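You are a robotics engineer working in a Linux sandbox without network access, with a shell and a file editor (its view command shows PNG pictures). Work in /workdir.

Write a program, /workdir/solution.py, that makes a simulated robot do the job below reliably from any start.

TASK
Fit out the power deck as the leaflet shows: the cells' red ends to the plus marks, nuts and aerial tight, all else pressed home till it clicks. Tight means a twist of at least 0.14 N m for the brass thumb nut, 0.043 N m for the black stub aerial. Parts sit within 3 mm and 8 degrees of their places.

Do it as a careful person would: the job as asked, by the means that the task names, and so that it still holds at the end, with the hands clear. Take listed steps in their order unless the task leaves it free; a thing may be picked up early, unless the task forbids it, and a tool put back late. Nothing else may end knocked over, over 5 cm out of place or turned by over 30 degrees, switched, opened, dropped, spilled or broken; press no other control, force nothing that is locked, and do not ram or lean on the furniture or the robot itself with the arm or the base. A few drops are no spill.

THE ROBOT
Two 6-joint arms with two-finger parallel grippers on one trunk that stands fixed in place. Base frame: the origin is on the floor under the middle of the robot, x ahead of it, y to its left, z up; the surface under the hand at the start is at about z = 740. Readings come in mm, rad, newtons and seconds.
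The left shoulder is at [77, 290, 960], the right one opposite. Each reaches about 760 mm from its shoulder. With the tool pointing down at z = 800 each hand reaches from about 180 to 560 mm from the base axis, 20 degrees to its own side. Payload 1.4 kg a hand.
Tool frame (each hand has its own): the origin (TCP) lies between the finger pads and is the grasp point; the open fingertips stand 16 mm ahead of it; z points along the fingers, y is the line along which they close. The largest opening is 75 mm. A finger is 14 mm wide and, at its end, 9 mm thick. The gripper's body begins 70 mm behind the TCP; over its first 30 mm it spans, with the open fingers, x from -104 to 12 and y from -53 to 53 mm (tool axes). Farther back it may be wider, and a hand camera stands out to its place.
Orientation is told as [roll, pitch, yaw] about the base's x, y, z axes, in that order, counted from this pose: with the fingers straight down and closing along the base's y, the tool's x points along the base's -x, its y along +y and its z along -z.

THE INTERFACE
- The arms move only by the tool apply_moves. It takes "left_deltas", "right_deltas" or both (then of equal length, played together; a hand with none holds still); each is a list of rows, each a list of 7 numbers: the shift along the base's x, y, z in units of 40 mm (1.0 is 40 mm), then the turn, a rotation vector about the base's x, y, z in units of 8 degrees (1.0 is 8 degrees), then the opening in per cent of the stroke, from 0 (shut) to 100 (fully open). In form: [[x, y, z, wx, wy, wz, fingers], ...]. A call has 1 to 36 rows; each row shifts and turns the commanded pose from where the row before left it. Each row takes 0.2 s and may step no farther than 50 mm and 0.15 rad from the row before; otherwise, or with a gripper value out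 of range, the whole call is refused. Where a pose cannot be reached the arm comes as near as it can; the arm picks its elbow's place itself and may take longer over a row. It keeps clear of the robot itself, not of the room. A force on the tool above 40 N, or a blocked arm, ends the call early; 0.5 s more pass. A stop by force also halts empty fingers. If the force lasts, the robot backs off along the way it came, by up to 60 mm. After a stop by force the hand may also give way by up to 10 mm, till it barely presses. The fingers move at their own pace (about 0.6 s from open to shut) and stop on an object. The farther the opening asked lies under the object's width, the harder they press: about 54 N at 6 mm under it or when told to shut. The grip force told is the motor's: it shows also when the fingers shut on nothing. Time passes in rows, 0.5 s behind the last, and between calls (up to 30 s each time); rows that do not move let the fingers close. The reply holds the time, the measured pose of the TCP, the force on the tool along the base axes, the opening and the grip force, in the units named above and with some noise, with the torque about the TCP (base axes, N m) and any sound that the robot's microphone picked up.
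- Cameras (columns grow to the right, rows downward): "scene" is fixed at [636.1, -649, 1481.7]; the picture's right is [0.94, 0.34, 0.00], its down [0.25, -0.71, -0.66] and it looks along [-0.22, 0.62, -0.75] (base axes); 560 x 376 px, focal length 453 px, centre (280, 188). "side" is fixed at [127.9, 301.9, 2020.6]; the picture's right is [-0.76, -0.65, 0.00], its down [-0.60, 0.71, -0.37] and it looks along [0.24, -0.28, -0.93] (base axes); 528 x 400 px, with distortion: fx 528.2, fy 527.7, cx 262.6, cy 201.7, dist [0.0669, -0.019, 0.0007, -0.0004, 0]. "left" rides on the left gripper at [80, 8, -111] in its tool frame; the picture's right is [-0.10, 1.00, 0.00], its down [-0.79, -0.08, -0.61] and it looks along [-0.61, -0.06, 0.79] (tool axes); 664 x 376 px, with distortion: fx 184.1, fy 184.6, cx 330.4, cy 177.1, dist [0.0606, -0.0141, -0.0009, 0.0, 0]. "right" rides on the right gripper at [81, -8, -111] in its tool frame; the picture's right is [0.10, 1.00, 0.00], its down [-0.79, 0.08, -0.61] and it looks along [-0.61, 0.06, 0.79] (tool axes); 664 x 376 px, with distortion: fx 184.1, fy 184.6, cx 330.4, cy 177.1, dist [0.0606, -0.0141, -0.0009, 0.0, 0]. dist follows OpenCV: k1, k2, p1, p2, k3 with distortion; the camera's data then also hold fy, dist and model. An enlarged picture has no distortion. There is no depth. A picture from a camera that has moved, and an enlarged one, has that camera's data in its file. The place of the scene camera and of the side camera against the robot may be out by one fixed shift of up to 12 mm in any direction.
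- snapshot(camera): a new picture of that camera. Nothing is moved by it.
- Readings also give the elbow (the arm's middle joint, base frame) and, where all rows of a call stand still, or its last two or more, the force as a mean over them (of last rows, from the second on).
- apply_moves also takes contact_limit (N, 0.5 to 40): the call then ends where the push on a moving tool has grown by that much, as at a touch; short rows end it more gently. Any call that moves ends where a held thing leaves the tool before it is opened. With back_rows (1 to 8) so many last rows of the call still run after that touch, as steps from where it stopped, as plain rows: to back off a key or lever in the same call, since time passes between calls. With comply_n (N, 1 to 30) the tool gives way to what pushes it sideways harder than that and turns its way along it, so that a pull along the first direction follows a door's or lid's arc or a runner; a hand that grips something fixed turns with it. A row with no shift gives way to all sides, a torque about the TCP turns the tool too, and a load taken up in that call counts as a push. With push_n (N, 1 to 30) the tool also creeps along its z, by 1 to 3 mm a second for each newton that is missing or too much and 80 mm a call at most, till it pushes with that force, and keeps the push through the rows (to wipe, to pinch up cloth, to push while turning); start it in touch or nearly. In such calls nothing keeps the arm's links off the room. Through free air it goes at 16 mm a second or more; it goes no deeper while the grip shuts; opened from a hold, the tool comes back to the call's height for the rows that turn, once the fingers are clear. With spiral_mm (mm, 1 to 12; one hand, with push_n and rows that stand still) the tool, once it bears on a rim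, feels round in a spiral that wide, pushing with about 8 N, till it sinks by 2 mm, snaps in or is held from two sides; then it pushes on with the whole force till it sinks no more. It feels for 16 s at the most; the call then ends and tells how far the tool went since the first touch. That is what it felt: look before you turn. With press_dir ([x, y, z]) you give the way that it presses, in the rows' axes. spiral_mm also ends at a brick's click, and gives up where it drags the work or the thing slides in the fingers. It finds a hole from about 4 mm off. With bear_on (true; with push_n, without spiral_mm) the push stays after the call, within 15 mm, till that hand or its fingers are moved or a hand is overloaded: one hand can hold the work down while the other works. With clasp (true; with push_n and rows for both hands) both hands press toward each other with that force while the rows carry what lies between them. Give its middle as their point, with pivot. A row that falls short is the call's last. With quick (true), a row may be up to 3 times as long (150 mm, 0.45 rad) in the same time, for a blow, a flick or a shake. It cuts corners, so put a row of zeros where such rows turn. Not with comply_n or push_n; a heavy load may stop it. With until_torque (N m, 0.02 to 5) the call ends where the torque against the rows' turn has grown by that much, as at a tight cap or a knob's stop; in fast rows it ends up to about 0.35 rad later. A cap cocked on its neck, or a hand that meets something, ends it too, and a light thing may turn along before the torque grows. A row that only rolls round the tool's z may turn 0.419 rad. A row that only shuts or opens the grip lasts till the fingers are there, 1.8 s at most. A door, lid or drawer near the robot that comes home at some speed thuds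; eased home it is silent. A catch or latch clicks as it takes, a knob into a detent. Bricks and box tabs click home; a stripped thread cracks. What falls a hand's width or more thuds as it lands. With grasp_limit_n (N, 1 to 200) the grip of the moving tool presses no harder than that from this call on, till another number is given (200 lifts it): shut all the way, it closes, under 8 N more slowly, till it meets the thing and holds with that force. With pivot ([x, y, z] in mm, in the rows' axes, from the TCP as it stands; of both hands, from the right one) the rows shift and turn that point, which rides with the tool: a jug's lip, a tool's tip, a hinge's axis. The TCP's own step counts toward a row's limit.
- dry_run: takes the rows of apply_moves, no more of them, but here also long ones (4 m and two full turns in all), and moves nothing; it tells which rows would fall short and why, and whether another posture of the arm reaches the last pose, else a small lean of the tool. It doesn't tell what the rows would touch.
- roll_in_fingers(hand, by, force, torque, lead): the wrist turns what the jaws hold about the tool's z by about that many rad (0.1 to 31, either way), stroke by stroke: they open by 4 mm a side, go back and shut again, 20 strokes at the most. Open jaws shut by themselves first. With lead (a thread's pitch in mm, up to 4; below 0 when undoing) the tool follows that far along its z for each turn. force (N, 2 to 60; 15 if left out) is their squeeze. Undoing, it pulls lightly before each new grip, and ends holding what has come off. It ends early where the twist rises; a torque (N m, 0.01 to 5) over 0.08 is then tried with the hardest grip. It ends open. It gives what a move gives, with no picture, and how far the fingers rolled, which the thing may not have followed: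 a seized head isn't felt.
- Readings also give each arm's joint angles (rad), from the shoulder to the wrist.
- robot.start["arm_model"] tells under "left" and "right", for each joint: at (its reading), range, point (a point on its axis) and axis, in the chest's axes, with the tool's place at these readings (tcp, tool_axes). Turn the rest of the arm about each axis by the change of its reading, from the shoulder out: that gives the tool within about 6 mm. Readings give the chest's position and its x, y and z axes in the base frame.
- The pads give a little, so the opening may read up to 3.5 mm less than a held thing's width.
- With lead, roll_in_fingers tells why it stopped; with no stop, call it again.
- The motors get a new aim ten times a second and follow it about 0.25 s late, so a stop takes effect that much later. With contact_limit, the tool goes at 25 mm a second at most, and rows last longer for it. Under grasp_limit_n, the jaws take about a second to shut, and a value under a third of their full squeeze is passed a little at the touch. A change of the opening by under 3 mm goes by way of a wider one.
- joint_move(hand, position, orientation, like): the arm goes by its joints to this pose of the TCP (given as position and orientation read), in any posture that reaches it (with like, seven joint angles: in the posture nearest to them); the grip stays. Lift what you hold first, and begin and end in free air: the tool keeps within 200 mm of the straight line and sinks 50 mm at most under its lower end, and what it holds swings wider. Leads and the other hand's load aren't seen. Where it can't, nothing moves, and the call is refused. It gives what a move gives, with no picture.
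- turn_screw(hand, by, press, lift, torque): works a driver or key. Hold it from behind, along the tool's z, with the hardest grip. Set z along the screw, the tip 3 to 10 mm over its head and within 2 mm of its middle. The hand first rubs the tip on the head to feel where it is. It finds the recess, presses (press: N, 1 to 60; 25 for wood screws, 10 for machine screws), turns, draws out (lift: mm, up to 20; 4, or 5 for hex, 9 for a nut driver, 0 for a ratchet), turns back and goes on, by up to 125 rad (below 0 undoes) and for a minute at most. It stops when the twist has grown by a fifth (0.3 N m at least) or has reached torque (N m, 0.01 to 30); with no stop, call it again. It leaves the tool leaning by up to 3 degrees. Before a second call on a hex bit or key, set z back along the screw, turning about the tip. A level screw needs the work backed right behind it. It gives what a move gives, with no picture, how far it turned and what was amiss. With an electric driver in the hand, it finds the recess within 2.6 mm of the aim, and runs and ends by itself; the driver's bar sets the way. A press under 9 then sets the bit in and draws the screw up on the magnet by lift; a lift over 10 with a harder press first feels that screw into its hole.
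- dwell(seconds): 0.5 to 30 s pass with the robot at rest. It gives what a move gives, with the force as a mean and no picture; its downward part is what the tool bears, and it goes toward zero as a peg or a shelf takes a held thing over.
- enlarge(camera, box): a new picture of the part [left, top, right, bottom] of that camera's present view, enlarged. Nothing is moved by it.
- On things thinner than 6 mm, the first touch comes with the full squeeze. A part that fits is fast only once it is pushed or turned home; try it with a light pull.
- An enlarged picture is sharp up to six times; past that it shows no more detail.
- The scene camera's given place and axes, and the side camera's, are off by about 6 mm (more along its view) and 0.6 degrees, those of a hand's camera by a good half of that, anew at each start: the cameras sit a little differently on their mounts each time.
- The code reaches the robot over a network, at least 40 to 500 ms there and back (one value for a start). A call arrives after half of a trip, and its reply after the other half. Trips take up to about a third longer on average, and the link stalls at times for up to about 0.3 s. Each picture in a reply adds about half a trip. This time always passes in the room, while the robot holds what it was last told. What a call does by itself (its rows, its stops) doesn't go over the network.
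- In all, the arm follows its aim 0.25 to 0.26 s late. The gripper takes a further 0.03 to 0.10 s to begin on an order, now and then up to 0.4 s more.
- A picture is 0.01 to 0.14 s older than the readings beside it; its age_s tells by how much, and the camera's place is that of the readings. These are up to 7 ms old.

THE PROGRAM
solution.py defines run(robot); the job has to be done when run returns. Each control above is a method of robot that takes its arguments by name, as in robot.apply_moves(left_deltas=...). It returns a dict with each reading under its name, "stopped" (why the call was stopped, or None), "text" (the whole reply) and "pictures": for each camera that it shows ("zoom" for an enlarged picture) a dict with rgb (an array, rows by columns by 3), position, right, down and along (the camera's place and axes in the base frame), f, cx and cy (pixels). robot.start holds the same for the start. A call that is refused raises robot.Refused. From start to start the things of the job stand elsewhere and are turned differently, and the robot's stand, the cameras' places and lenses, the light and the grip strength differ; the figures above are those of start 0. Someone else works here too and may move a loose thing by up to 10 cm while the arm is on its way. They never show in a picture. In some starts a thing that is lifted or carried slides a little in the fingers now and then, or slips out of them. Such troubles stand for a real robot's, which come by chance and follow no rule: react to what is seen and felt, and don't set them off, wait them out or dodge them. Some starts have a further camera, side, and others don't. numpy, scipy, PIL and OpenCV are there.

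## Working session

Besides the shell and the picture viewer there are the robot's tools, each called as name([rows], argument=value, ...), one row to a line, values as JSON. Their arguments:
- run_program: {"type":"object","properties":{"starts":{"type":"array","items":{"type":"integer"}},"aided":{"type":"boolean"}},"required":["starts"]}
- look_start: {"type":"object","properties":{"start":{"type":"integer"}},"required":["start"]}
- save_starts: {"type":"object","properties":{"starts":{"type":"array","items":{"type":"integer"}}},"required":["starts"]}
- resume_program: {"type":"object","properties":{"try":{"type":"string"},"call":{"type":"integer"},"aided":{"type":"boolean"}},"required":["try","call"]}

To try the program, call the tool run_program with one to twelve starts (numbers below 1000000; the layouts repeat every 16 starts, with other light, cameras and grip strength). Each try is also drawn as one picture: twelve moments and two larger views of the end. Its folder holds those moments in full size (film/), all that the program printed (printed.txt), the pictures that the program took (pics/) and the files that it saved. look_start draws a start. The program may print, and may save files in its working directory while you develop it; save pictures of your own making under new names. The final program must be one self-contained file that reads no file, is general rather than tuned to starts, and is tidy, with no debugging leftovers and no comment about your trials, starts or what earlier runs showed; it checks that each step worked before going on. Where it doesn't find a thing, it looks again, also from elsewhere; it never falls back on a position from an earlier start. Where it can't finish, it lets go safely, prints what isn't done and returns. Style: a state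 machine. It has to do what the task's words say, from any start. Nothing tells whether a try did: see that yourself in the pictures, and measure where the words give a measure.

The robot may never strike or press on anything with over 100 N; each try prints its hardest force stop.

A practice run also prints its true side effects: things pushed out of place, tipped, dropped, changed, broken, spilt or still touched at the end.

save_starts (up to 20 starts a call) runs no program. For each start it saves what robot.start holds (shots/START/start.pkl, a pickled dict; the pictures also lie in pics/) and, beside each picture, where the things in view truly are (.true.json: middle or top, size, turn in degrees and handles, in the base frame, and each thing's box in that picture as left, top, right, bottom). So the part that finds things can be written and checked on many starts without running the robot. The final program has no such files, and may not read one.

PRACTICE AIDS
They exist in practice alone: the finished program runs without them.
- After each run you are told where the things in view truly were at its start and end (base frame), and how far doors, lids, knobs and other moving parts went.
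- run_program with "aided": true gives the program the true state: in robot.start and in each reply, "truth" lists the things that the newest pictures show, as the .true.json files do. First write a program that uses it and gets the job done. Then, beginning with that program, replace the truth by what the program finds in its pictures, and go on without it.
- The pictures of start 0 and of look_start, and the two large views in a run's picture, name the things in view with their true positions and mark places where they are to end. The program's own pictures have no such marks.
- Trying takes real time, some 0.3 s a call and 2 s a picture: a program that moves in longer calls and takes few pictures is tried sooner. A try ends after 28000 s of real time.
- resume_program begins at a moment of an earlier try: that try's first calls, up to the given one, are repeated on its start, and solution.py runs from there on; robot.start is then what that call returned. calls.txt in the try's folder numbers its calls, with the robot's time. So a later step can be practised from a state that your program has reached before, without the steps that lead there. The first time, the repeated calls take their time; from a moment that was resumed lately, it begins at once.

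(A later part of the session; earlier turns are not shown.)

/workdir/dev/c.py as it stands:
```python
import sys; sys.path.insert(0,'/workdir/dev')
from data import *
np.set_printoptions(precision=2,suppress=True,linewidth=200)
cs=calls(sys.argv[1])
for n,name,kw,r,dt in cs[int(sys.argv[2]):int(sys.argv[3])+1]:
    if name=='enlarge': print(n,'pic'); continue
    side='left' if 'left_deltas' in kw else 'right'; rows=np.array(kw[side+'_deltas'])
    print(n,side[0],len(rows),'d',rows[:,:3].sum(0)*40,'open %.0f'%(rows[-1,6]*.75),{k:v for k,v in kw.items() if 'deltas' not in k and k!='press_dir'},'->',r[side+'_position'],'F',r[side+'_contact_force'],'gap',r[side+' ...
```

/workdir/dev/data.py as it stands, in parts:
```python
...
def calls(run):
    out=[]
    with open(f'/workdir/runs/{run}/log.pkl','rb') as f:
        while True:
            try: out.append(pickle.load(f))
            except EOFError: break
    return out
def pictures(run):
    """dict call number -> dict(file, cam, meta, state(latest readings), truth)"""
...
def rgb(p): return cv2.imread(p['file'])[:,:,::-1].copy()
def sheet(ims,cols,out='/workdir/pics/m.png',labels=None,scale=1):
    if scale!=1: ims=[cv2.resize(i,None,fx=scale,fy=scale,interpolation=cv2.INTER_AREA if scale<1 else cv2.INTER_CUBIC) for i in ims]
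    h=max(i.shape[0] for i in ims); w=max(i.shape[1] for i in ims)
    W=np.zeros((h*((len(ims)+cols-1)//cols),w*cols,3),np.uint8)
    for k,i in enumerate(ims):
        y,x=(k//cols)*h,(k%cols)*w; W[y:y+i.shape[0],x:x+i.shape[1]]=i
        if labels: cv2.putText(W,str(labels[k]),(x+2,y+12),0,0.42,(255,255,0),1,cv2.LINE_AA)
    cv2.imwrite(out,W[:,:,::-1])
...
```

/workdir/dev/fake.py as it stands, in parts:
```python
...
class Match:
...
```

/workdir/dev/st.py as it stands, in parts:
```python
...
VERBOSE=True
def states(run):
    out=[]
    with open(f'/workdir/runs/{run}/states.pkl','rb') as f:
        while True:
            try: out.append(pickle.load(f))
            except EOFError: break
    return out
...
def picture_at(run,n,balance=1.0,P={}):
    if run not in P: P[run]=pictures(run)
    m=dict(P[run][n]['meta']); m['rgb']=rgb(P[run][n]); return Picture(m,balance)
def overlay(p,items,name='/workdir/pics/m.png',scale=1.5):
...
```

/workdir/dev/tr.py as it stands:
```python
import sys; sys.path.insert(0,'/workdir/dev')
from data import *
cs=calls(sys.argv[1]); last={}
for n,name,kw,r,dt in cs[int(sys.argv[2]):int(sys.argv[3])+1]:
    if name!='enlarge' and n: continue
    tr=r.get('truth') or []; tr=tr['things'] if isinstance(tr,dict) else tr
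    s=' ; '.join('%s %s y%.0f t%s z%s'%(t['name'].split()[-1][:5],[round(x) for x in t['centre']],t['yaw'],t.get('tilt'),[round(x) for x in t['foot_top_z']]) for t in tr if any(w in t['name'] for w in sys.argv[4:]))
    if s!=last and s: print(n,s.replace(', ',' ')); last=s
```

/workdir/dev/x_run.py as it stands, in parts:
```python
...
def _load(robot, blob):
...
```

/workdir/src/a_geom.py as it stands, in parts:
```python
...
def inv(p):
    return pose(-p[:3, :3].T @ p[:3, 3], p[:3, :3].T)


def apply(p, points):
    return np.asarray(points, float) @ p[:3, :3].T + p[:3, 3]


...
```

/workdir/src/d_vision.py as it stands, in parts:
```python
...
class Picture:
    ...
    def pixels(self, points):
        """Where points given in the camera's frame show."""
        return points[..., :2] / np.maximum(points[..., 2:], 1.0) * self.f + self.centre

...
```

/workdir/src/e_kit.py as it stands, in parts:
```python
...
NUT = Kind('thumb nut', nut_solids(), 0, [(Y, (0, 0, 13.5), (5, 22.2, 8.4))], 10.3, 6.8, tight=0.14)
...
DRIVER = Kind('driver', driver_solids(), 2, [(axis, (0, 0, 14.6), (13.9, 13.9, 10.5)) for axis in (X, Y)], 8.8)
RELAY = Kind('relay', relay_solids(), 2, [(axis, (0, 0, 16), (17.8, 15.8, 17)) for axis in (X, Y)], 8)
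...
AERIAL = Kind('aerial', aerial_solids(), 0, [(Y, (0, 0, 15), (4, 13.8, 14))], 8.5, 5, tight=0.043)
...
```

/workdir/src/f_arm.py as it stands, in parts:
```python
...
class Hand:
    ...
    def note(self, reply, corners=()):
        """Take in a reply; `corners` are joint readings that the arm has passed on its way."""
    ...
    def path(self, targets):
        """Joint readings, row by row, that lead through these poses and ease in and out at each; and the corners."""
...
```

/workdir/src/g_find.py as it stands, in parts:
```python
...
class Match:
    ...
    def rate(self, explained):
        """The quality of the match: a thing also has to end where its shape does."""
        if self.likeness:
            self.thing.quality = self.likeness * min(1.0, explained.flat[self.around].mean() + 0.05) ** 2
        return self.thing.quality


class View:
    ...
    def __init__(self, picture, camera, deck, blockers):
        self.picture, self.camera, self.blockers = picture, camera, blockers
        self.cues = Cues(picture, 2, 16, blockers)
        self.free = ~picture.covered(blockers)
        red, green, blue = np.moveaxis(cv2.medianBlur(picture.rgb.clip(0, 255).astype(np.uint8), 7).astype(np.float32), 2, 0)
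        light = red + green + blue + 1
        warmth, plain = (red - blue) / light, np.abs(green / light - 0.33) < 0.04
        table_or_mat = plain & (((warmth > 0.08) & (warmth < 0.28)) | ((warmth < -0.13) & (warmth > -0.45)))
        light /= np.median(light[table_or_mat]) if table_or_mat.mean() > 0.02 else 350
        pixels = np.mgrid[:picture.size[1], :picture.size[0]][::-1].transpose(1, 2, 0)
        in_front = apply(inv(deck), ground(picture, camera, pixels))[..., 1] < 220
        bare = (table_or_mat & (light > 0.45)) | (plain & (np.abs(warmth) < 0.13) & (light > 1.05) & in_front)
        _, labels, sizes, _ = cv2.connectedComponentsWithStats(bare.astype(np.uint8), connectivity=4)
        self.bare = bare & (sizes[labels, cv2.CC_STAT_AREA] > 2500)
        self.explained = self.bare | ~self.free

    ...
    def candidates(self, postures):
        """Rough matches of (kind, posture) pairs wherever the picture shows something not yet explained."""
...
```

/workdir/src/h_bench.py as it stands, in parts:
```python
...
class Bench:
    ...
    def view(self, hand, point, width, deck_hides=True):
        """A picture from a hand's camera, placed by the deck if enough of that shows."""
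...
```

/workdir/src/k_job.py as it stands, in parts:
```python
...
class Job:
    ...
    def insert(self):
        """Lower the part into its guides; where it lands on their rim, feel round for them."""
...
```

```bash
cd /workdir; python3 dev/sum.py 018_start65 018_start67 018_start68 018_start69 018_start72 018_start73 018_start77 018_start78 | sed 's/\(T:the arm fell *\)\+/Tf /g' | cut -c1-330; head -30 runs/018_start70/dbg.txt | cut -c1-150
```

```text
--- 018_start65 o*21 
 101 boar L0(0.5) @ 130:=0.64/-0.2/T o 
 133 clam R15(0.7) 155:snap @ 160:=0.96/0.2/T o 
 162 char R0(0.5) 181:snap @ 186:=0.92/0.9/T o 
 188 driv L0(0.0) @ 209:snap 219:=0.82/0.3/F 238:push 241:=0.79/0.2/F 261:push 264:=0.82/0.0/F o 
 267 driv R0(0.1) 279:r6 288:snap @ 296:=0.78/0.3/T o*40 Tf *26 439:GIVEUP(the arm fell short) Tf *26 490:GIVEUP(the arm fell short) Tf *26 541:GIVEUP(the arm fell short) Tf o*7 Tf *25 583:GIVEUP(the arm fell short)
--- 018_start67 o*41 
 142 boar L0(0.5) @ 168:=0.56/-0.1/T o*3 
 175 clam R8(1.6) @ 204:snap 208:=0.96/0.4/T o 
 210 char R0(0.5) 235:snap @ 242:=0.67/13.3/T 268:push 271:=0.83/0.5/F 286:push 289:=0.83/0.2/F o 
 291 driv R0(0.0) 311:r6 323:snap @ 330:=0.8/0.7/T o 
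 332 driv R8(0.2) 351:snap @ 356:=0.79/0.6/T o 
 358 fuse R38(3.4) 374:P 384:r22 386:P 395:r27 397:P 403:r34 405:P 411:r34 413:P 421:r27 423:P 431:r26 433:P 442:r18 444:P 452:r23 454:P 462:r22 464:P 472:r21 474:P 482:r20 484:P 491:r18 493:P 501:r18 503:P 511:GIVEUP(many tries) o 
 515 fuse R90(7.1)> o 
 540 fuse R60(3.5) 557:P 565:r5 567:r3 @ 579:snap 583:=0.77/0.9/T o 
 586 rela L0(0.0) @*2 614:snap 618:=0.95/0.9/T
--- 018_start68 o*12 
 78 boar L0(0.5) @ 103:=0.62/0.3/T o 
 106 clam R0(0.0) @*3 133:r0 147:snap @ 154:=0.99/1.9/T o 
 156 char R0(0.5) 176:snap @ 181:=0.88/0.5/T o 
 183 driv R0(0.1) 209:snap @ 214:=0.83/0.6/T o 
 216 driv R0(0.1) 
 218 driv R0(0.1) @ 253:=0.81/1.2/F 259:snap 270:push 273:=0.82/0.2/F 291:push 294:=0.84/0.3/F o 
 296 fuse R56(11.5)> o 
 322 fuse L38(2.9) 341:P 351:r33 353:P 361:r33 363:P 371:r27 373:P 380:r27 382:P 388:r24 390:P 398:r24 400:P 407:r23 409:P 416:r22 418:P 424:r21 426:P 432:r19 434:P 440:r18 442:P 448:GIVEUP(many tries) o 
 452 fuse R82(5.4) 469:P 474:pop 479:r77 481:P 488:r25 490:P 497:r82 499:P 505:r25 507:P 516:r56 518:P 526:r32 528:P 536:r21 538:P 541:pop 542:STOP T:stopped in ro 545:r83 547:P 556:r34 558:P 569:r50 571:P 579:r30 581:P 593:r83 595:P 603:r28 605:P 616:GIVEUP(many tries) 617:thud o 
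 620 rela R0(0.0) 649:snap @ 655:=0.99/-0.0/T TIME
--- 018_start69 o*18 
 89 boar L22(2.3) @ 115:=0.71/1.2/T o @*3 144:r1 @*3 159:r1 @*3 181:r3 @*3 203:r3 @*3 225:GIVEUP(many tries) o*3 272:r3 277:STOP T:stopped in ro 280:r4 284:STOP T:stopped in ro 287:r4 291:STOP T:stopped in ro 294:r2 Tf 298:r2 Tf 302:r5 306:STOP T:stopped in ro 309:r5 312:STOP T:stopped in ro 315:r2 319:STOP T:stopped in ro 322:r
 331 rece L15(1.1) 344:r16 @*3 360:r16 @*2 378:STOP T:stopped in ro 381:r16 @ 404:=0.73/-2.2/F 423:push 426:=0.74/-3.8/F o*20 TIME
--- 018_start72 o*8 
 62 boar L0(0.5) @ 91:=0.7/-0.1/T o 
 94 clam R22(1.2) 119:snap @ 125:=0.93/0.0/T o 
 128 char L8(1.3) 148:snap @ 154:=0.87/0.5/T o 
 157 driv R0(0.0) 176:snap @ 182:=0.84/0.5/T o*3 
 188 driv R8(0.2) o*3 196:GIVEUP(not found) o 
 198 fuse L98(6.3)> o*65 365:GIVEUP(not found) o 
 367 fuse L98(5.8)> o 
 392 fuse R49(2.3) 408:P 416:r23 418:P 425:r22 427:P 435:r0 437:r11> o 
 451 fuse R90(5.8)> o 
 477 fuse R49(2.3) 494:P 503:r21 505:P 511:r11> o 525:GIVEUP(many tries) o 
 528 rela R0(0.0) @ 557:snap 561:=0.97/0.7/T
--- 018_start73 o*7 
 60 boar L30(3.2) @ 87:=0.58/1.6/T o 
 90 clam R0(1.7) 113:snap @ 119:=0.99/-0.3/T o 
 121 char R30(4.3)> o*38 228:LEFT T:a part slippe 228:GIVEUP(not found) o 
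 230 driv R0(0.0) 252:snap @ 259:=0.88/0.3/T o*24 
 311 driv R0(0.1) 330:snap @ 336:=0.83/0.5/T o*12 
 361 fuse R98(6.4)> o*18 Tf 431:GIVEUP(not found) Tf *26 465:GIVEUP(the arm fell short) Tf *26 491:GIVEUP(the arm fell short) Tf *26 532:GIVEUP(the arm fell short)
--- 018_start77 o*18 
 86 boar L0(0.5) @ 117:=0.68/0.1/T o 
 120 cell R15(1.2) 134:r16 @ 155:snap 159:=0.66/1.3/T o 
 161 cell R49(3.3)> o 
 190 cell L0(0.0) @ 219:snap 223:=0.71/0.2/T o 
 226 clam R22(1.2) 250:snap @ 257:=0.96/0.1/T o*50 
 368 fuse L38(9.4) 383:P 392:r17 394:P 402:r27 404:P 410:r27 412:P 420:r33 422:P 430:r33 432:P 440:r33 442:P 450:r33 452:P 460:r33 462:P 470:r24 472:P 480:r22 482:P 489:r20 491:P 499:r19 501:P 510:r18 512:P 520:GIVEUP(many tries) 521:thud, thud o 
 524 fuse L98(6.3)> o 
 548 fuse L38(2.6) 562:P 573:r15 575:P 584:r7 @*3 607:snap 611:=0.8/1.3/T o 
 613 rece L0(0.2) @*3 637:r1 @*3 651:r1 665:snap @ 673:=0.74/-0.1/T TIME
--- 018_start78 o*11 
 73 boar L0(0.5) @ 108:=0.67/-0.1/T o 
 110 clam R38(2.8) 138:snap @ 144:=0.86/0.2/T o 
 146 char R0(0.5) 165:snap @ 171:=0.78/0.1/T o 
 173 driv R41(3.4)> o 
 195 driv L0(0.0) 218:snap @ 227:=0.79/1.7/T o*3 
 234 driv R22(3.5)> o*4 
 244 driv R0(0.1) 266:snap @ 272:=0.81/0.2/T o 
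 275 fuse L68(5.9) 292:P 302:r50 304:P 307:pop 313:r5 315:r22 317:P 323:r0 325:r18 327:P 334:r0 336:r3> o*44 Tf 451:GIVEUP(not found) Tf o 454:noplan o 456:noplan o 458:noplan o 460:GIVEUP(many tries) Tf *26 487:GIVEUP(the arm fell short) Tf *26 514:GIVEUP(the arm fell short)
0 variant 6 /workdir/runs/018_start70 8 56
2 deck left 0.55 0.82 1563
4 sight left score 1.00 279 [0.24 5.87 2.82] [-0.26 -0.07  0.38]
6 sight left score 0.98 308 [-0.03  0.12  0.05] [-0.05 -0.02  0.27]
6 route right [0]
7 route left [0]
9 sight left score 0.83 1461 [ 3.69 16.43 13.14] [-2.86 -0.57  0.39]
9 route left [332, 120, 0]
12 sight left score 0.83 1616 [ 1.72 -3.19 -2.08] [-0.44 -0.44  0.21]
12 TROUBLE Blocked('a pose is out of reach')
14 sight left score 0.91 307 [-0.07 -0.05  0.67] [0.07 0.24 0.3 ]
16 sight left score 0.83 308 [-0.05 -0.06 -0.29] [0.01 0.07 0.14]
16 route left [440, 440, 260, 380, 0]
19 sight left score 0.90 1550 [-1.26  1.39  0.36] [-0.47  0.26 -0.05]
19 route left [0]
21 sight left score 0.84 1518 [0.27 0.07 0.13] [-0.04 -0.33  0.11]
21 route left [0]
23 sight left score 0.84 1617 [ 0.34 -0.27  0.41] [ 0.24 -0.12  0.07]
23 errors left 117 [1.02 1.02 0.96] [42.63 30.93 -0.74  0.29 -0.6  -4.37  1.94  0.3  -0.39  0.08 -1.6   6.27  0.27  0.47  1.15  1.8  -0.12 -0.02 -0.04
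25 sight right score 0.99 308 [-5.04 -1.54 -2.12] [ 0.13 -0.19 -0.04]
27 sight right score 0.96 306 [-0.   -0.04  0.3 ] [-0.01  0.03  0.04]
27 route left [0]
28 route right [0]
30 sight right score 0.85 1447 [21.97  8.05  3.49] [0.38 7.05 1.27]
30 route right [0]
32 sight right score 0.85 1539 [-4.03 -5.05  1.09] [ 1.14 -1.62 -0.86]
32 route right [0]
34 sight right score 0.82 1577 [-5.85 -2.15  0.86] [ 0.09 -0.73 -0.25]
34 route right [0]
36 sight right score 0.85 1625 [-0.72  1.    0.19] [-0.13 -0.16 -0.04]
```

```bash
cd /workdir; cat > dev/sv.py <<'E'
# for a run and a range of calls: where a thing truly was, and what each observation found near it
import sys; sys.path.insert(0,'/workdir/dev')
from data import *
run,a,b,name=sys.argv[1],int(sys.argv[2]),int(sys.argv[3]),sys.argv[4]
cs=calls(run); obs={int(l.split()[0]):l for l in open(f'/workdir/runs/{run}/dbg.txt') if ' observe ' in l}
for n in sorted(obs):
    if a<=n<=b:
        tr=[t for t in cs[n][3]['truth'] if name in t['name']]
        if tr: print(n,obs[n].split()[2][0],[(np.round(t['centre']).astype(int).tolist(),t.get('box') or t.get('boxes')) for t in tr],re.findall(r"\('([^']*)', ([\d.]+)\)",obs[n]))
E
python3 - <<'E'
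import sys; sys.path.insert(0,'/workdir/dev')
from data import *
cs=calls('018_start77'); print([t for t in cs[260][3]['truth'] if 'fuse' in t['name']][:1] if 'truth' in cs[260][3] else cs[260][1])
E
python3 dev/sv.py 018_start77 0 368 'blue fuse' | cut -c1-220 | head -20; echo; python3 dev/sv.py 018_start72 196 366 'blue fuse' | cut -c1-220| head -12; echo;  python3 dev/sv.py 018_start65 0 390 'blue fuse' | cut -c1-220| head -14
```

```text
[{'name': 'red fuse', 'centre': [354.0, 289.0, 743.0], 'size': [6.0, 19.0, 20.0], 'yaw': -163.0, 'tilt': 90, 'foot_top_z': [740.0, 746.0]}]
46 l [([584, 306, 743], None)] [('stand', '0.85'), ('thumb nut', '0.85'), ('cell', '0.82'), ('aerial', '0.71'), ('relay', '0.37')]
48 l [([584, 306, 743], None)] [('cell', '0.97'), ('aerial', '0.87'), ('thumb nut', '0.86'), ('board', '0.76')]
50 l [([584, 306, 743], None)] [('thumb nut', '0.91'), ('arming link', '0.86')]
52 l [([584, 306, 743], None)] [('red fuse', '1.0'), ('thumb nut', '0.47')]
54 l [([584, 306, 743], None)] [('thumb nut', '1.0'), ('receiver', '0.85'), ('blue fuse', '0.36')]
56 l [([584, 306, 743], None)] [('board', '0.7'), ('blue fuse', '0.42')]
59 r [([584, 306, 743], None)] [('relay', '0.98'), ('arming link', '0.84'), ('charger', '0.83'), ('driver', '0.83'), ('driver', '0.73'), ('relay', '0.37')]
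61 r [([584, 306, 743], None)] [('cell', '0.62')]
63 r [([584, 306, 743], None)] [('driver', '0.7'), ('relay', '0.32')]
65 r [([584, 306, 743], None)] [('clamp', '0.92'), ('cell', '0.69')]
68 l [([584, 306, 743], None)] [('red fuse', '0.95')]
70 l [([584, 306, 743], None)] []
73 r [([584, 306, 743], None)] [('driver', '0.65'), ('receiver', '0.4'), ('relay', '0.4'), ('relay', '0.33'), ('relay', '0.32')]
76 l [([584, 306, 743], None)] []
78 l [([584, 306, 743], None)] []
80 l [([584, 306, 743], None)] []
83 r [([584, 306, 743], None)] [('relay', '0.35')]
86 l [([584, 306, 743], None)] [('board', '0.78'), ('blue fuse', '0.49')]
120 r [([584, 306, 743], None)] [('cell', '0.96'), ('clamp', '0.88'), ('aerial', '0.86')]
161 r [([584, 306, 743], None)] [('aerial', '0.77'), ('cell', '0.74')]

196 r [([285, -17, 743], None)] [('arming link', '0.9'), ('aerial', '0.76'), ('red fuse', '0.4'), ('driver', '0.33')]
198 r [([285, -17, 743], None)] [('cell', '0.98'), ('blue fuse', '0.88'), ('relay', '0.35')]
223 l [([495, 174, 743], None)] [('thumb nut', '0.89')]
225 l [([495, 174, 743], None)] [('thumb nut', '0.92')]
227 l [([495, 174, 743], None)] [('thumb nut', '0.92'), ('blue fuse', '0.31')]
229 l [([495, 174, 743], None)] [('thumb nut', '0.91'), ('blue fuse', '0.34')]
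231 l [([495, 174, 743], None)] [('thumb nut', '0.92')]
233 l [([495, 174, 743], None)] [('thumb nut', '0.95'), ('blue fuse', '0.42')]
235 l [([495, 174, 743], None)] [('thumb nut', '0.92'), ('blue fuse', '0.31')]
237 l [([495, 174, 743], None)] [('receiver', '0.83')]
239 l [([495, 174, 743], None)] [('red fuse', '1.0')]
241 l [([495, 174, 743], None)] []

50 r [([555, -230, 743], None)] [('thumb nut', '0.9'), ('thumb nut', '0.88'), ('stand', '0.72'), ('cell', '0.77'), ('arming link', '0.71'), ('board', '0.37')]
53 l [([555, -230, 743], None)] [('arming link', '0.9'), ('thumb nut', '0.87'), ('cell', '0.83'), ('board', '0.64'), ('relay', '0.45')]
55 l [([555, -230, 743], None)] [('arming link', '0.9'), ('cell', '0.63'), ('aerial', '0.53'), ('red fuse', '0.34')]
58 r [([555, -230, 743], None)] [('aerial', '0.88'), ('arming link', '0.74'), ('board', '0.73'), ('cell', '0.57')]
60 r [([555, -230, 743], None)] [('receiver', '0.94'), ('relay', '0.88')]
62 r [([555, -230, 743], None)] [('red fuse', '1.0'), ('driver', '0.9'), ('clamp', '0.64'), ('driver', '0.57')]
65 l [([555, -230, 743], None)] [('receiver', '0.76')]
68 r [([555, -230, 743], None)] [('red fuse', '0.87'), ('relay', '0.32')]
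70 r [([555, -230, 743], None)] [('clamp', '0.96'), ('charger', '0.92'), ('cell', '0.69'), ('blue fuse', '0.43')]
72 r [([555, -230, 743], None)] [('cell', '0.88'), ('arming link', '0.86'), ('aerial', '0.86'), ('charger', '0.83'), ('blue fuse', '0.48')]
75 l [([555, -230, 743], None)] [('receiver', '0.92')]
77 l [([555, -230, 743], None)] []
80 r [([555, -230, 743], None)] [('clamp', '0.94'), ('relay', '0.35'), ('relay', '0.3')]
83 l [([555, -230, 743], None)] []
```

```bash
cd /workdir; cat dev/sheet.py; python3 dev/sheet.py 018_start72 2 664 376 1 227 233 >/dev/null; cp pics/m.png pics/a.png;  python3 dev/sheet.py 018_start77 2 664 376 1 56 86 >/dev/null; cp pics/m.png pics/b.png; python3 dev/sheet.py 018_start65 2 664 376 1 70 72 > /dev/null; python3 -c "
import cv2,numpy as np
cv2.imwrite('pics/m.png',np.vstack([cv2.imread('pics/'+n+'.png') for n in 'abm']))"
```

```text
import sys
sys.path.insert(0,'/workdir/dev')
from data import *
run,cols,cw,ch,sc=sys.argv[1],int(sys.argv[2]),int(sys.argv[3]),int(sys.argv[4]),float(sys.argv[5])
P=pictures(run); ns=[]
for a in sys.argv[6:]:
    if '-' in a: x,y=a.split('-'); ns+=[n for n in range(int(x),int(y)+1) if n in P]
    else: ns.append(int(a))
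ims=[]
for n in ns:
    im=rgb(P[n]); y,x=max(0,(im.shape[0]-ch)//2),max(0,(im.shape[1]-cw)//2); ims.append(im[y:y+ch,x:x+cw])
sheet(ims,cols,labels=ns,scale=sc)
```

View /workdir/pics/m.png

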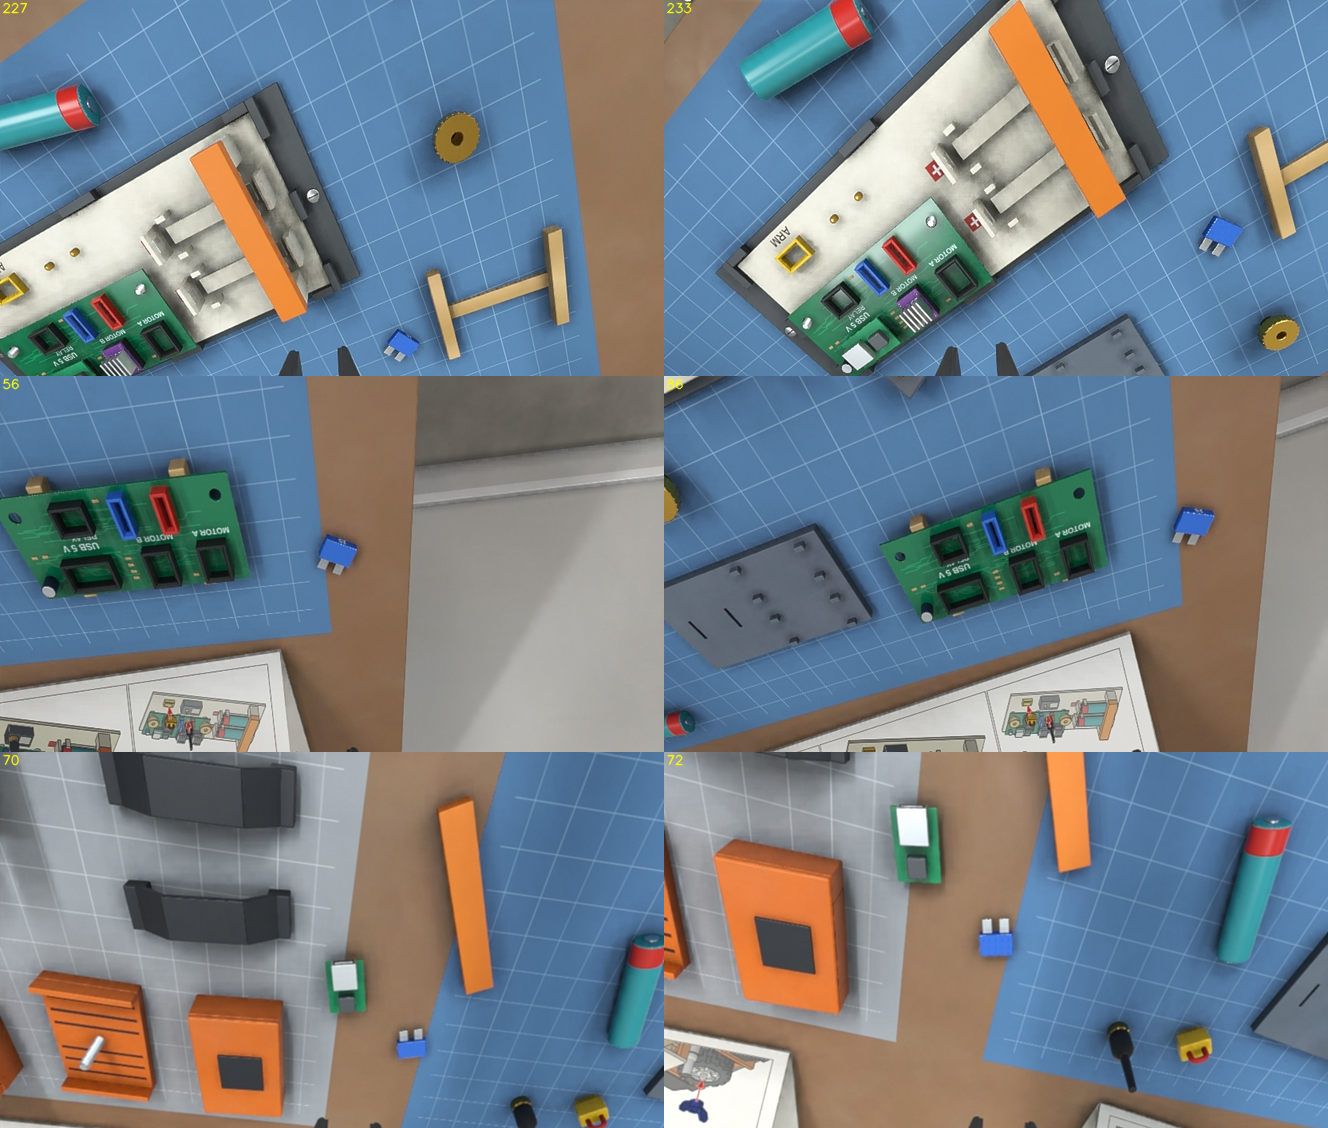

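```bash
cd /workdir; cat > dev/ob.py <<'E'
exec(open('/workdir/dev/st.py').read()); VERBOSE=False
def view_at(run,k,job=None):
    """the job (arm models of a later state) with the hand at picture k"""
    cs=calls(run); S=states(run); later=[s for s in S if s[1]=='choose']
    s=([s for s in later if s[0]<k] or later[:1])[-1]; job=_load(None,s[3])[0]
    for c in cs[max(1,k-4):k]:
        if c[1]!='enlarge':
            for x in job.hands: x.note(c[3])
    h=[x for x in job.hands if x.side==cs[k][2]['camera']][0]; h.drift=np.zeros(3); p=picture_at(run,k,h.balance); h.look=lambda *a:p
    return job,h,cs[k][3].get('truth')
if __name__=='__main__':
  for run,k in (('018_start72',227),('018_start72',233),('018_start77',56),('018_start77',86),('018_start65',70),('018_start65',72),('018_start72',198)):
    job,h,tr=view_at(run,k); view,_=job.bench.view(h,None,0)
    for t in view.candidates([(BLUE_FUSE,BLUE_FUSE.usual)]):
        m=Match(view,t)
        if not m.likeness: continue
        rgb_=view.picture.rgb.reshape(-1,3)[m.inside]
        if m.rate(view.explained)>0.15: print(run,k,'cand %.2f score %.2f agree %.2f like %.2f bare %.2f around %.2f'%(t.quality,m.fit.score,m.agreement,m.likeness,view.bare.flat[m.inside].mean(),view.explained.flat[m.around].mean()),np.median(rgb_,0),'mat',np.median(view.picture.rgb[view.bare&(view.picture.rgb[...,2]>view.picture.rgb[...,0])],0),h.balance)
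E
python3 dev/ob.py
```

```text
018_start72 227 cand 0.45 score 0.92 agree 0.88 like 0.31 bare 1.00 around 1.00 [ 64.41 118.03 205.36] mat [ 90.57 132.91 175.3 ] [1.01 0.99 1.  ]
018_start72 233 cand 0.46 score 1.00 agree 1.00 like 0.42 bare 0.93 around 1.00 [ 61.39 116.05 214.37] mat [ 91.58 133.9  176.31] [1.01 0.99 1.  ]
018_start77 56 cand 0.43 score 0.89 agree 0.82 like 0.42 bare 0.84 around 0.97 [ 56.38 105.16 190.41] mat [ 83.56 122.19 159.67] [1.01 1.   0.99]
018_start77 86 cand 0.46 score 0.96 agree 0.94 like 0.49 bare 0.83 around 0.97 [ 57.39 106.16 183.47] mat [ 82.56 121.18 158.68] [1.01 1.   0.99]
018_start65 70 cand 0.38 score 0.94 agree 0.89 like 0.43 bare 0.87 around 0.97 [ 71.09 118.32 197.55] mat [ 93.43 127.27 155.47] [1.02 0.99 0.99]
018_start65 72 cand 0.46 score 0.92 agree 0.88 like 0.48 bare 0.81 around 0.96 [ 73.12 124.29 226.76] mat [ 88.35 127.27 162.4 ] [1.02 0.99 0.99]
018_start72 198 cand 0.45 score 1.00 agree 1.00 like 0.88 bare 0.47 around 1.00 [ 51.57  97.43 188.61] mat [ 79.34 116.32 155.15] [0.99 0.99 1.01]
```

```bash
cd /workdir; cat > /tmp/w.py <<'E'
exec(open('/workdir/dev/ob.py').read().split("if __name__")[0])
import os
for run in sorted(r for r in os.listdir('runs') if r.startswith('018')):
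    obs=[int(l.split()[0]) for l in open(f'/workdir/runs/{run}/dbg.txt') if ' observe ' in l][:8]; P=pictures(run); job=_load(None,[s for s in states(run) if s[1]=='choose'][0][3])[0]; W={'left':[],'right':[]}
    for k in obs:
        h=job.hands[P[k]['cam']=='right']; im=cv2.medianBlur((rgb(P[k])*h.balance).clip(0,255).astype(np.uint8),7).astype(float); L=im.sum(2)+1; w=(im[...,0]-im[...,2])/L
        W[h.side].append(w[(w<-0.13)&(np.abs(im[...,1]/L-.33)<.04)&(L>150)])
    print(run,[np.percentile(np.concatenate(v),[1,3,50]).round(2).tolist() for v in W.values() if v])
E
python3 /tmp/w.py; sed -n '/^12[1-9] /p;/^1[3-5][0-9] /p' runs/018_start73/dbg.txt | grep -v "route\|sight" | cut -c1-170 | head -12; python3 dev/c.py 018_start73 134 150 | cut -c1-150
```

```text
018_start64 [[-0.21, -0.21, -0.2], [-0.21, -0.21, -0.2]]
018_start65 [[-0.22, -0.22, -0.21], [-0.22, -0.22, -0.21]]
018_start66 [[-0.22, -0.21, -0.21], [-0.22, -0.22, -0.21]]
018_start67 [[-0.24, -0.23, -0.22], [-0.23, -0.23, -0.22]]
018_start68 [[-0.22, -0.22, -0.21], [-0.22, -0.22, -0.21]]
018_start69 [[-0.25, -0.22, -0.21], [-0.23, -0.22, -0.21]]
018_start70 [[-0.23, -0.23, -0.21]]
018_start72 [[-0.22, -0.22, -0.21], [-0.23, -0.22, -0.22]]
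018_start73 [[-0.23, -0.23, -0.22], [-0.23, -0.22, -0.22]]
018_start76 [[-0.23, -0.22, -0.21]]
018_start77 [[-0.22, -0.22, -0.21], [-0.23, -0.22, -0.22]]
018_start78 [[-0.22, -0.22, -0.22], [-0.23, -0.23, -0.22]]
121 observe right [ 58.77 253.47  -0.11] [('cell', 0.93), ('charger', 0.84)]
121 plan charger right tilt 30.0 cost 4.3 seat None spare 0.73 width 13.9 [15.26  0.   22.24] 0.3
123 close 0.94 0.96 [ 0.92 -0.6  -1.12  0.19  0.13  0.2 ] lowest -1.13
130 pick miss [-0.32 -0.24 -0.23] touch False False gap 12.7 [-1.1  -0.52  0.44]
133 held 0.79 0.86 [-1.04  0.12  0.13 -0.23  0.26  0.29] 12.7
138 down -2.09
141 == choose  t 356.2 cpu 129
143 observe right [-185.85  -80.96   -2.26] [('blue fuse', 0.46)]
145 observe right [-185.  -80.   -8.] [('blue fuse', 0.66)]
147 observe right [-45. -45.  -8.] [('thumb nut', 0.86)]
149 observe right [-50. -10.  -8.] [('thumb nut', 0.83), ('blue fuse', 0.75)]
151 observe right [-50. -10.  -8.] [('thumb nut', 0.81), ('blue fuse', 0.77)]
134 r 2 d [ -0.16  -1.16 -12.52] open 0 {} -> [295.5, 83.5, 778.5] F [-0.4, 0.3, 0.7] gap 12.7 59.8  
135 r 1 d [ 0.23 -0.46 -3.12] open 0 {} -> [295.1, 83.1, 775.6] F [-0.8, -0.4, 0.1] gap 12.7 60.2  
136 r 1 d [ 0.4  -0.3  -3.11] open 0 {} -> [295.4, 82.2, 772.0] F [0.8, 0.6, 1.6] gap 12.7 59.7  
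137 r 1 d [ 0.57 -0.11 -3.1 ] open 0 {} -> [296.4, 82.3, 769.4] F [-2.9, -3.0, 4.0] gap 12.7 60.2  
138 r 1 d [ 0.38 -0.15 -2.96] open 0 {} -> [296.2, 82.9, 769.4] F [-0.8, -0.9, 9.8] gap 12.7 59.9  
139 r 1 d [-1.37  1.18  4.26] open 0 {} -> [295.5, 83.9, 770.6] F [1.3, 1.1, 1.2] gap 12.7 59.5  
140 r 1 d [0. 0. 0.] open 21 {'grasp_limit_n': 200} -> [295.2, 83.9, 769.7] F [0.8, 0.6, 0.6] gap 21.7 5.7  
141 r 3 d [ 0.05 -0.33 14.97] open 21 {} -> [295.5, 82.7, 783.7] F [-1.2, -1.0, -0.4] gap 21.7 5.3  
142 r 10 d [-16.73 -15.77 162.53] open 12 {} -> [278.3, 64.9, 944.2] F [-0.1, -0.9, -0.9] gap 13.1 10.0  
143 pic
144 r 2 d [ 0.21  0.37 -5.37] open 12 {} -> [278.0, 65.8, 941.5] F [-1.0, -1.2, 0.0] gap 13.1 10.0  
145 pic
146 r 6 d [  65.45 -109.7   -19.45] open 12 {} -> [346.0, -43.2, 922.2] F [0.5, 1.3, 0.3] gap 13.1 10.7  
147 pic
148 r 4 d [36.07  2.88  0.03] open 12 {} -> [380.4, -40.3, 921.6] F [-3.4, -3.6, -1.1] gap 13.1 10.5  
149 pic
150 r 2 d [0.29 0.03 0.28] open 12 {} -> [381.1, -39.6, 922.2] F [-3.6, -2.3, -0.5] gap 13.1 10.4  
```

```bash
cd /workdir; python3 dev/tr.py 018_start73 121 150 charger | cut -c1-200 | head; python3 dev/sheet.py 018_start73 3 440 376 1 123 133 143; python3 - <<'E'
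import sys,os; sys.path.insert(0,'/workdir/dev')
from data import *
# grip force when open and free
for run in ('018_start73','018_start72','018_start77'):
    cs=calls(run); v=[]
    for n,name,kw,r,dt in cs[1:120]:
        if name=='apply_moves':
            s='left' if 'left_deltas' in kw else 'right'; o=kw[s+'_deltas'][-1][6]*.75
            if o>5: v.append((r[s+'_finger_gap']-o,r[s+'_grip_force']))
    v=np.array(v); print(run,np.percentile(v[:,0],[0,5,50,95,100]).round(1),np.percentile(v[:,1],[50,90,95,100]))
E
```

```text
121 modul [635 -169 748] y24 t0 z[740 756]
133 modul [299 78 767] y88 t1 z[759 776]
143 modul [275 51 920] y54 t26 z[906 935]
145 modul [275 52 918] y54 t25 z[903 932]
147 modul [336 -56 902] y35 t36 z[886 918]
149 modul [370 -51 903] y33 t36 z[887 919]
018_start73 [-0.5 -0.4  0.   0.1  0.2] [0.1 0.1 0.2 0.5]
018_start72 [-0.4 -0.3 -0.1  0.1  0.2] [0.1 0.1 0.1 0.2]
018_start77 [-0.6 -0.5  0.   0.   0.1] [0.   0.12 0.2  0.2 ]
```

View /workdir/pics/m.png

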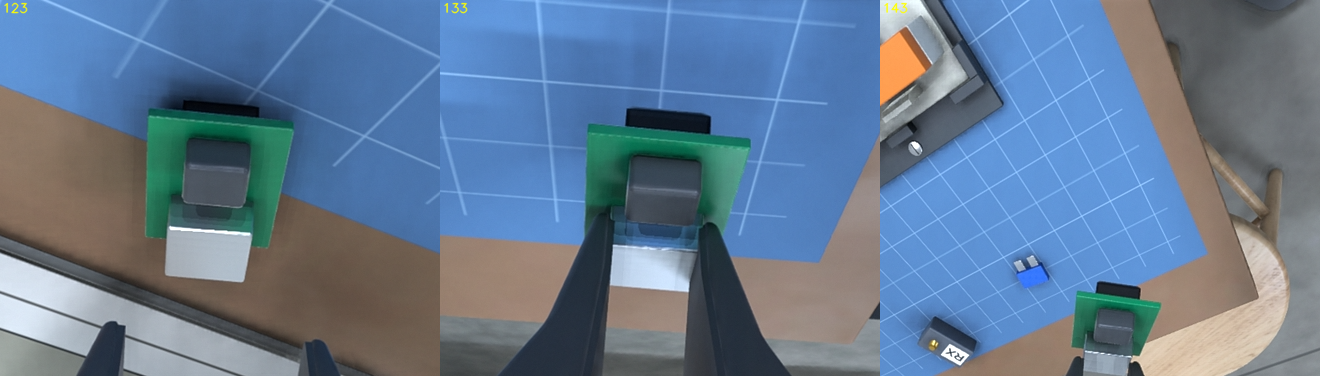

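```bash
cd /workdir
python3 - <<'E'
import re,os
for run in sorted(r for r in os.listdir('runs') if r.startswith('018')):
    first={}; k=0; weak={}
    for l in open(f'runs/{run}/dbg.txt'):
        if '== choose' in l: break
        if ' observe ' in l:
            k+=1; f=re.findall(r"\('([^']*)', ([\d.]+)\)",l)
            for n,q in f:
                if float(q)>.55: first.setdefault(n,k)
                else: weak[n]=weak.get(n,0)+1
    late=sorted(first.items(),key=lambda x:-x[1])[:3]
    print(run[-2:],k,late,'never',[n for n in ('board','thumb nut','cell','clamp','charger','driver','blue fuse','red fuse','relay','receiver','arming link','aerial') if n not in first],'weak',{n:c for n,c in weak.items() if c>1})
E
python3 dev/sv.py 018_start70 190 250 'nut' | cut -c1-200 | head -8; python3 dev/sv.py 018_start73 259 311 'driver' | cut -c1-200 | head -8
```

```text
64 21 [('aerial', 15), ('board', 7), ('relay', 5)] never ['blue fuse'] weak {'relay': 2}
65 20 [('charger', 9), ('red fuse', 6), ('driver', 6)] never ['blue fuse'] weak {'relay': 5, 'blue fuse': 4}
66 10 [('board', 10), ('clamp', 8), ('blue fuse', 6)] never [] weak {'driver': 2}
67 18 [('clamp', 8), ('driver', 7), ('board', 5)] never ['aerial'] weak {'relay': 2, 'aerial': 2}
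68 11 [('blue fuse', 11), ('relay', 6), ('aerial', 5)] never [] weak {'relay': 4}
69 17 [('red fuse', 8), ('board', 6), ('receiver', 5)] never [] weak {'relay': 6}
70 8 [('clamp', 8), ('aerial', 8), ('charger', 8)] never [] weak {}
72 7 [('board', 7), ('clamp', 6), ('relay', 5)] never [] weak {'relay': 4}
73 6 [('board', 6), ('receiver', 5), ('blue fuse', 5)] never [] weak {}
76 21 [('board', 10), ('receiver', 9), ('red fuse', 7)] never [] weak {'relay': 3}
77 17 [('clamp', 10), ('relay', 7), ('charger', 7)] never ['blue fuse'] weak {'relay': 7, 'blue fuse': 2}
78 10 [('aerial', 10), ('arming link', 8), ('board', 7)] never [] weak {'relay': 3, 'red fuse': 2}
193 l [([330, -208, 768], None), ([443, 144, 749], None)] [('receiver', '0.56'), ('thumb nut', '0.46')]
195 l [([330, -208, 768], None), ([443, 144, 749], None)] [('receiver', '0.54'), ('thumb nut', '0.53')]
197 l [([330, -208, 768], None), ([443, 144, 749], None)] [('cell', '0.9'), ('receiver', '0.82')]
199 l [([330, -208, 768], None), ([443, 144, 749], None)] []
201 l [([330, -208, 768], None), ([443, 144, 749], None)] [('relay', '0.99'), ('blue fuse', '0.87'), ('driver', '0.49'), ('receiver', '0.33')]
203 l [([330, -208, 768], None), ([443, 144, 749], None)] [('blue fuse', '0.84'), ('relay', '0.63')]
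205 l [([330, -208, 768], None), ([443, 144, 749], None)] []
208 r [([330, -208, 768], None), ([443, 144, 749], None)] [('red fuse', '0.89'), ('aerial', '0.88'), ('charger', '0.86'), ('driver', '0.79')]
261 r [([350, -331, 750], None), ([413, -113, 769], None)] [('thumb nut', '0.86'), ('arming link', '0.8'), ('driver', '0.48')]
263 r [([350, -331, 750], None), ([413, -113, 769], None)] [('relay', '0.62'), ('driver', '0.54')]
265 r [([350, -331, 750], None), ([413, -113, 769], None)] [('thumb nut', '1.0'), ('relay', '0.96'), ('cell', '0.79')]
267 r [([350, -331, 750], None), ([413, -113, 769], None)] [('thumb nut', '1.0'), ('relay', '0.96'), ('cell', '0.81')]
269 r [([350, -331, 750], None), ([413, -113, 769], None)] [('arming link', '0.85')]
271 r [([350, -331, 750], None), ([413, -113, 769], None)] []
273 r [([350, -331, 750], None), ([413, -113, 769], None)] []
275 r [([350, -331, 750], None), ([413, -113, 769], None)] [('red fuse', '0.95'), ('aerial', '0.88'), ('cell', '0.75'), ('cell', '0.71')]
```

```bash
cd /workdir; python3 dev/sv.py 018_start67 40 142 'aerial' | grep "'aerial'" | cut -c1-200 | head -4;  python3 dev/sv.py 018_start64 40 97 'blue fuse' | cut -c1-100 | head -2; grep observe runs/018_start64/dbg.txt | head -21 | cut -c1-150 | tail -16;  grep observe runs/018_start69/dbg.txt | head -17 | cut -c1-170 | tail -12
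```

```text
63 r [([595, -117, 771], None)] [('thumb nut', '0.89'), ('driver', '0.83'), ('clamp', '0.75'), ('aerial', '0.48')]
65 r [([595, -117, 771], None)] [('thumb nut', '0.87'), ('aerial', '0.49')]
115 r [([595, -117, 771], None)] [('aerial', '0.33')]
44 r [([360, -195, 745], None)] [('receiver', '0.92'), ('stand', '0.81'), ('driver', '0.72'), ('driv
46 r [([360, -195, 745], None)] [('red fuse', '1.0'), ('driver', '0.89'), ('thumb nut', '0.81'), ('a
56 observe right [ 74.28 102.66   2.73] [('driver', 0.88), ('driver', 0.75), ('relay', 0.4)]
59 observe left [-185.  205.   -8.] [('thumb nut', 0.93), ('board', 0.65)]
61 observe left [-280. -160.   -8.] []
64 observe right [ 315. -135.   -8.] [('relay', 0.35), ('blue fuse', 0.33)]
66 observe right [133.5  -19.85  -3.59] [('arming link', 0.88), ('charger', 0.85)]
69 observe left [-350.  125.   -8.] []
72 observe right [395.  40.  -8.] [('clamp', 0.49)]
74 observe right [284.73  45.27  -2.49] [('charger', 0.94), ('clamp', 0.9)]
76 observe right [170. 340.  -8.] [('aerial', 0.39)]
78 observe right [228.68 243.11  23.2 ] [('aerial', 0.9)]
81 observe left [-430.   10.   -8.] []
84 observe right [400. 195.  -8.] [('relay', 0.9)]
87 observe left [-415. -200.   -8.] []
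89 observe left [-380.  280.   -8.] []
92 observe right [400. -40.  -8.] [('clamp', 0.98)]
95 observe left [-475.  -85.   -8.] []
57 observe left [-200.  225.   -8.] [('thumb nut', 0.91), ('board', 0.73)]
59 observe left [-260. -155.   -8.] [('relay', 0.9)]
62 observe right [310. 160.  -8.] [('red fuse', 0.95), ('aerial', 0.9), ('driver', 0.67), ('thumb nut', 0.34)]
64 observe right [ 300. -155.   -8.] []
67 observe left [-335.  125.   -8.] []
70 observe right [375.  35.  -8.] [('clamp', 0.94)]
73 observe left [-435.    0.   -8.] []
76 observe right [235. 335.  -8.] [('arming link', 0.89)]
79 observe left [-455. -145.   -8.] []
81 observe left [-395.  265.   -8.] []
84 observe right [ 450. -185.   -8.] [('relay', 0.42)]
86 observe right [490. -55.  -8.] [('relay', 0.39), ('relay', 0.34), ('relay', 0.32), ('relay', 0.32)]
```

```bash
cd /workdir; cat > /tmp/o2.py <<'E'
exec(open('/workdir/dev/ob.py').read().split("if __name__")[0])
ims=[]
for run,k,K in (('018_start67',63,AERIAL),('018_start67',65,AERIAL),('018_start64',44,BLUE_FUSE),('018_start70',195,NUT),('018_start73',263,DRIVER),('018_start69',86,RELAY)):
    job,h,tr=view_at(run,k); view,_=job.bench.view(h,None,0); items=[]
    for t in view.candidates([(K,K.usual)]):
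        m=Match(view,t)
        if m.likeness and m.rate(view.explained)>0.2:
            print(run,k,K.name,'cand %.2f score %.2f agree %.2f like %.2f bare %.2f around %.2f'%(t.quality,m.fit.score,m.agreement,m.likeness,view.bare.flat[m.inside].mean(),view.explained.flat[m.around].mean())); items.append((K.shape,m.fit.pose))
    ims.append(overlay(view.picture,items,None,1))
    if K is BLUE_FUSE: print([t for t in tr if 'blue' in t['name']], view.picture.pixels(apply(inv(view.camera),[360,-195,745])))
sheet(ims,2)
E
sed -i 's/(warmth > -0.45)/(warmth > -0.28)/' src/g_find.py; python3 /tmp/o2.py
```

```text
018_start67 63 aerial cand 0.60 score 0.94 agree 0.91 like 0.91 bare 0.07 around 0.68
018_start67 63 aerial cand 0.15 score 0.80 agree 0.54 like 0.54 bare 0.16 around 0.95
018_start67 65 aerial cand 0.56 score 0.91 agree 0.87 like 0.87 bare 0.09 around 0.70
018_start64 44 blue fuse cand 0.16 score 0.79 agree 0.31 like 0.31 bare 0.10 around 0.87
[{'name': 'blue fuse', 'centre': [360.0, -195.0, 745.0], 'size': [6.0, 19.0, 20.0], 'yaw': 90.0, 'tilt': 90, 'foot_top_z': [740.0, 751.0]}] [ 174.64 -450.14]
018_start70 195 thumb nut cand 0.50 score 0.66 agree 0.52 like 0.52 bare 0.13 around 0.98
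018_start73 263 driver cand 0.26 score 0.93 agree 0.79 like 0.55 bare 0.66 around 1.00
018_start69 86 relay cand 0.47 score 0.79 agree 0.70 like 0.70 bare 0.02 around 0.63
018_start69 86 relay cand 0.47 score 0.72 agree 0.61 like 0.61 bare 0.01 around 0.59
018_start69 86 relay cand 0.37 score 0.80 agree 0.71 like 0.71 bare 0.02 around 0.70
018_start69 86 relay cand 0.36 score 0.74 agree 0.64 like 0.64 bare 0.05 around 0.68
018_start69 86 relay cand 0.34 score 0.71 agree 0.59 like 0.59 bare 0.02 around 0.69
018_start69 86 relay cand 0.33 score 0.68 agree 0.56 like 0.56 bare 0.01 around 0.61
```

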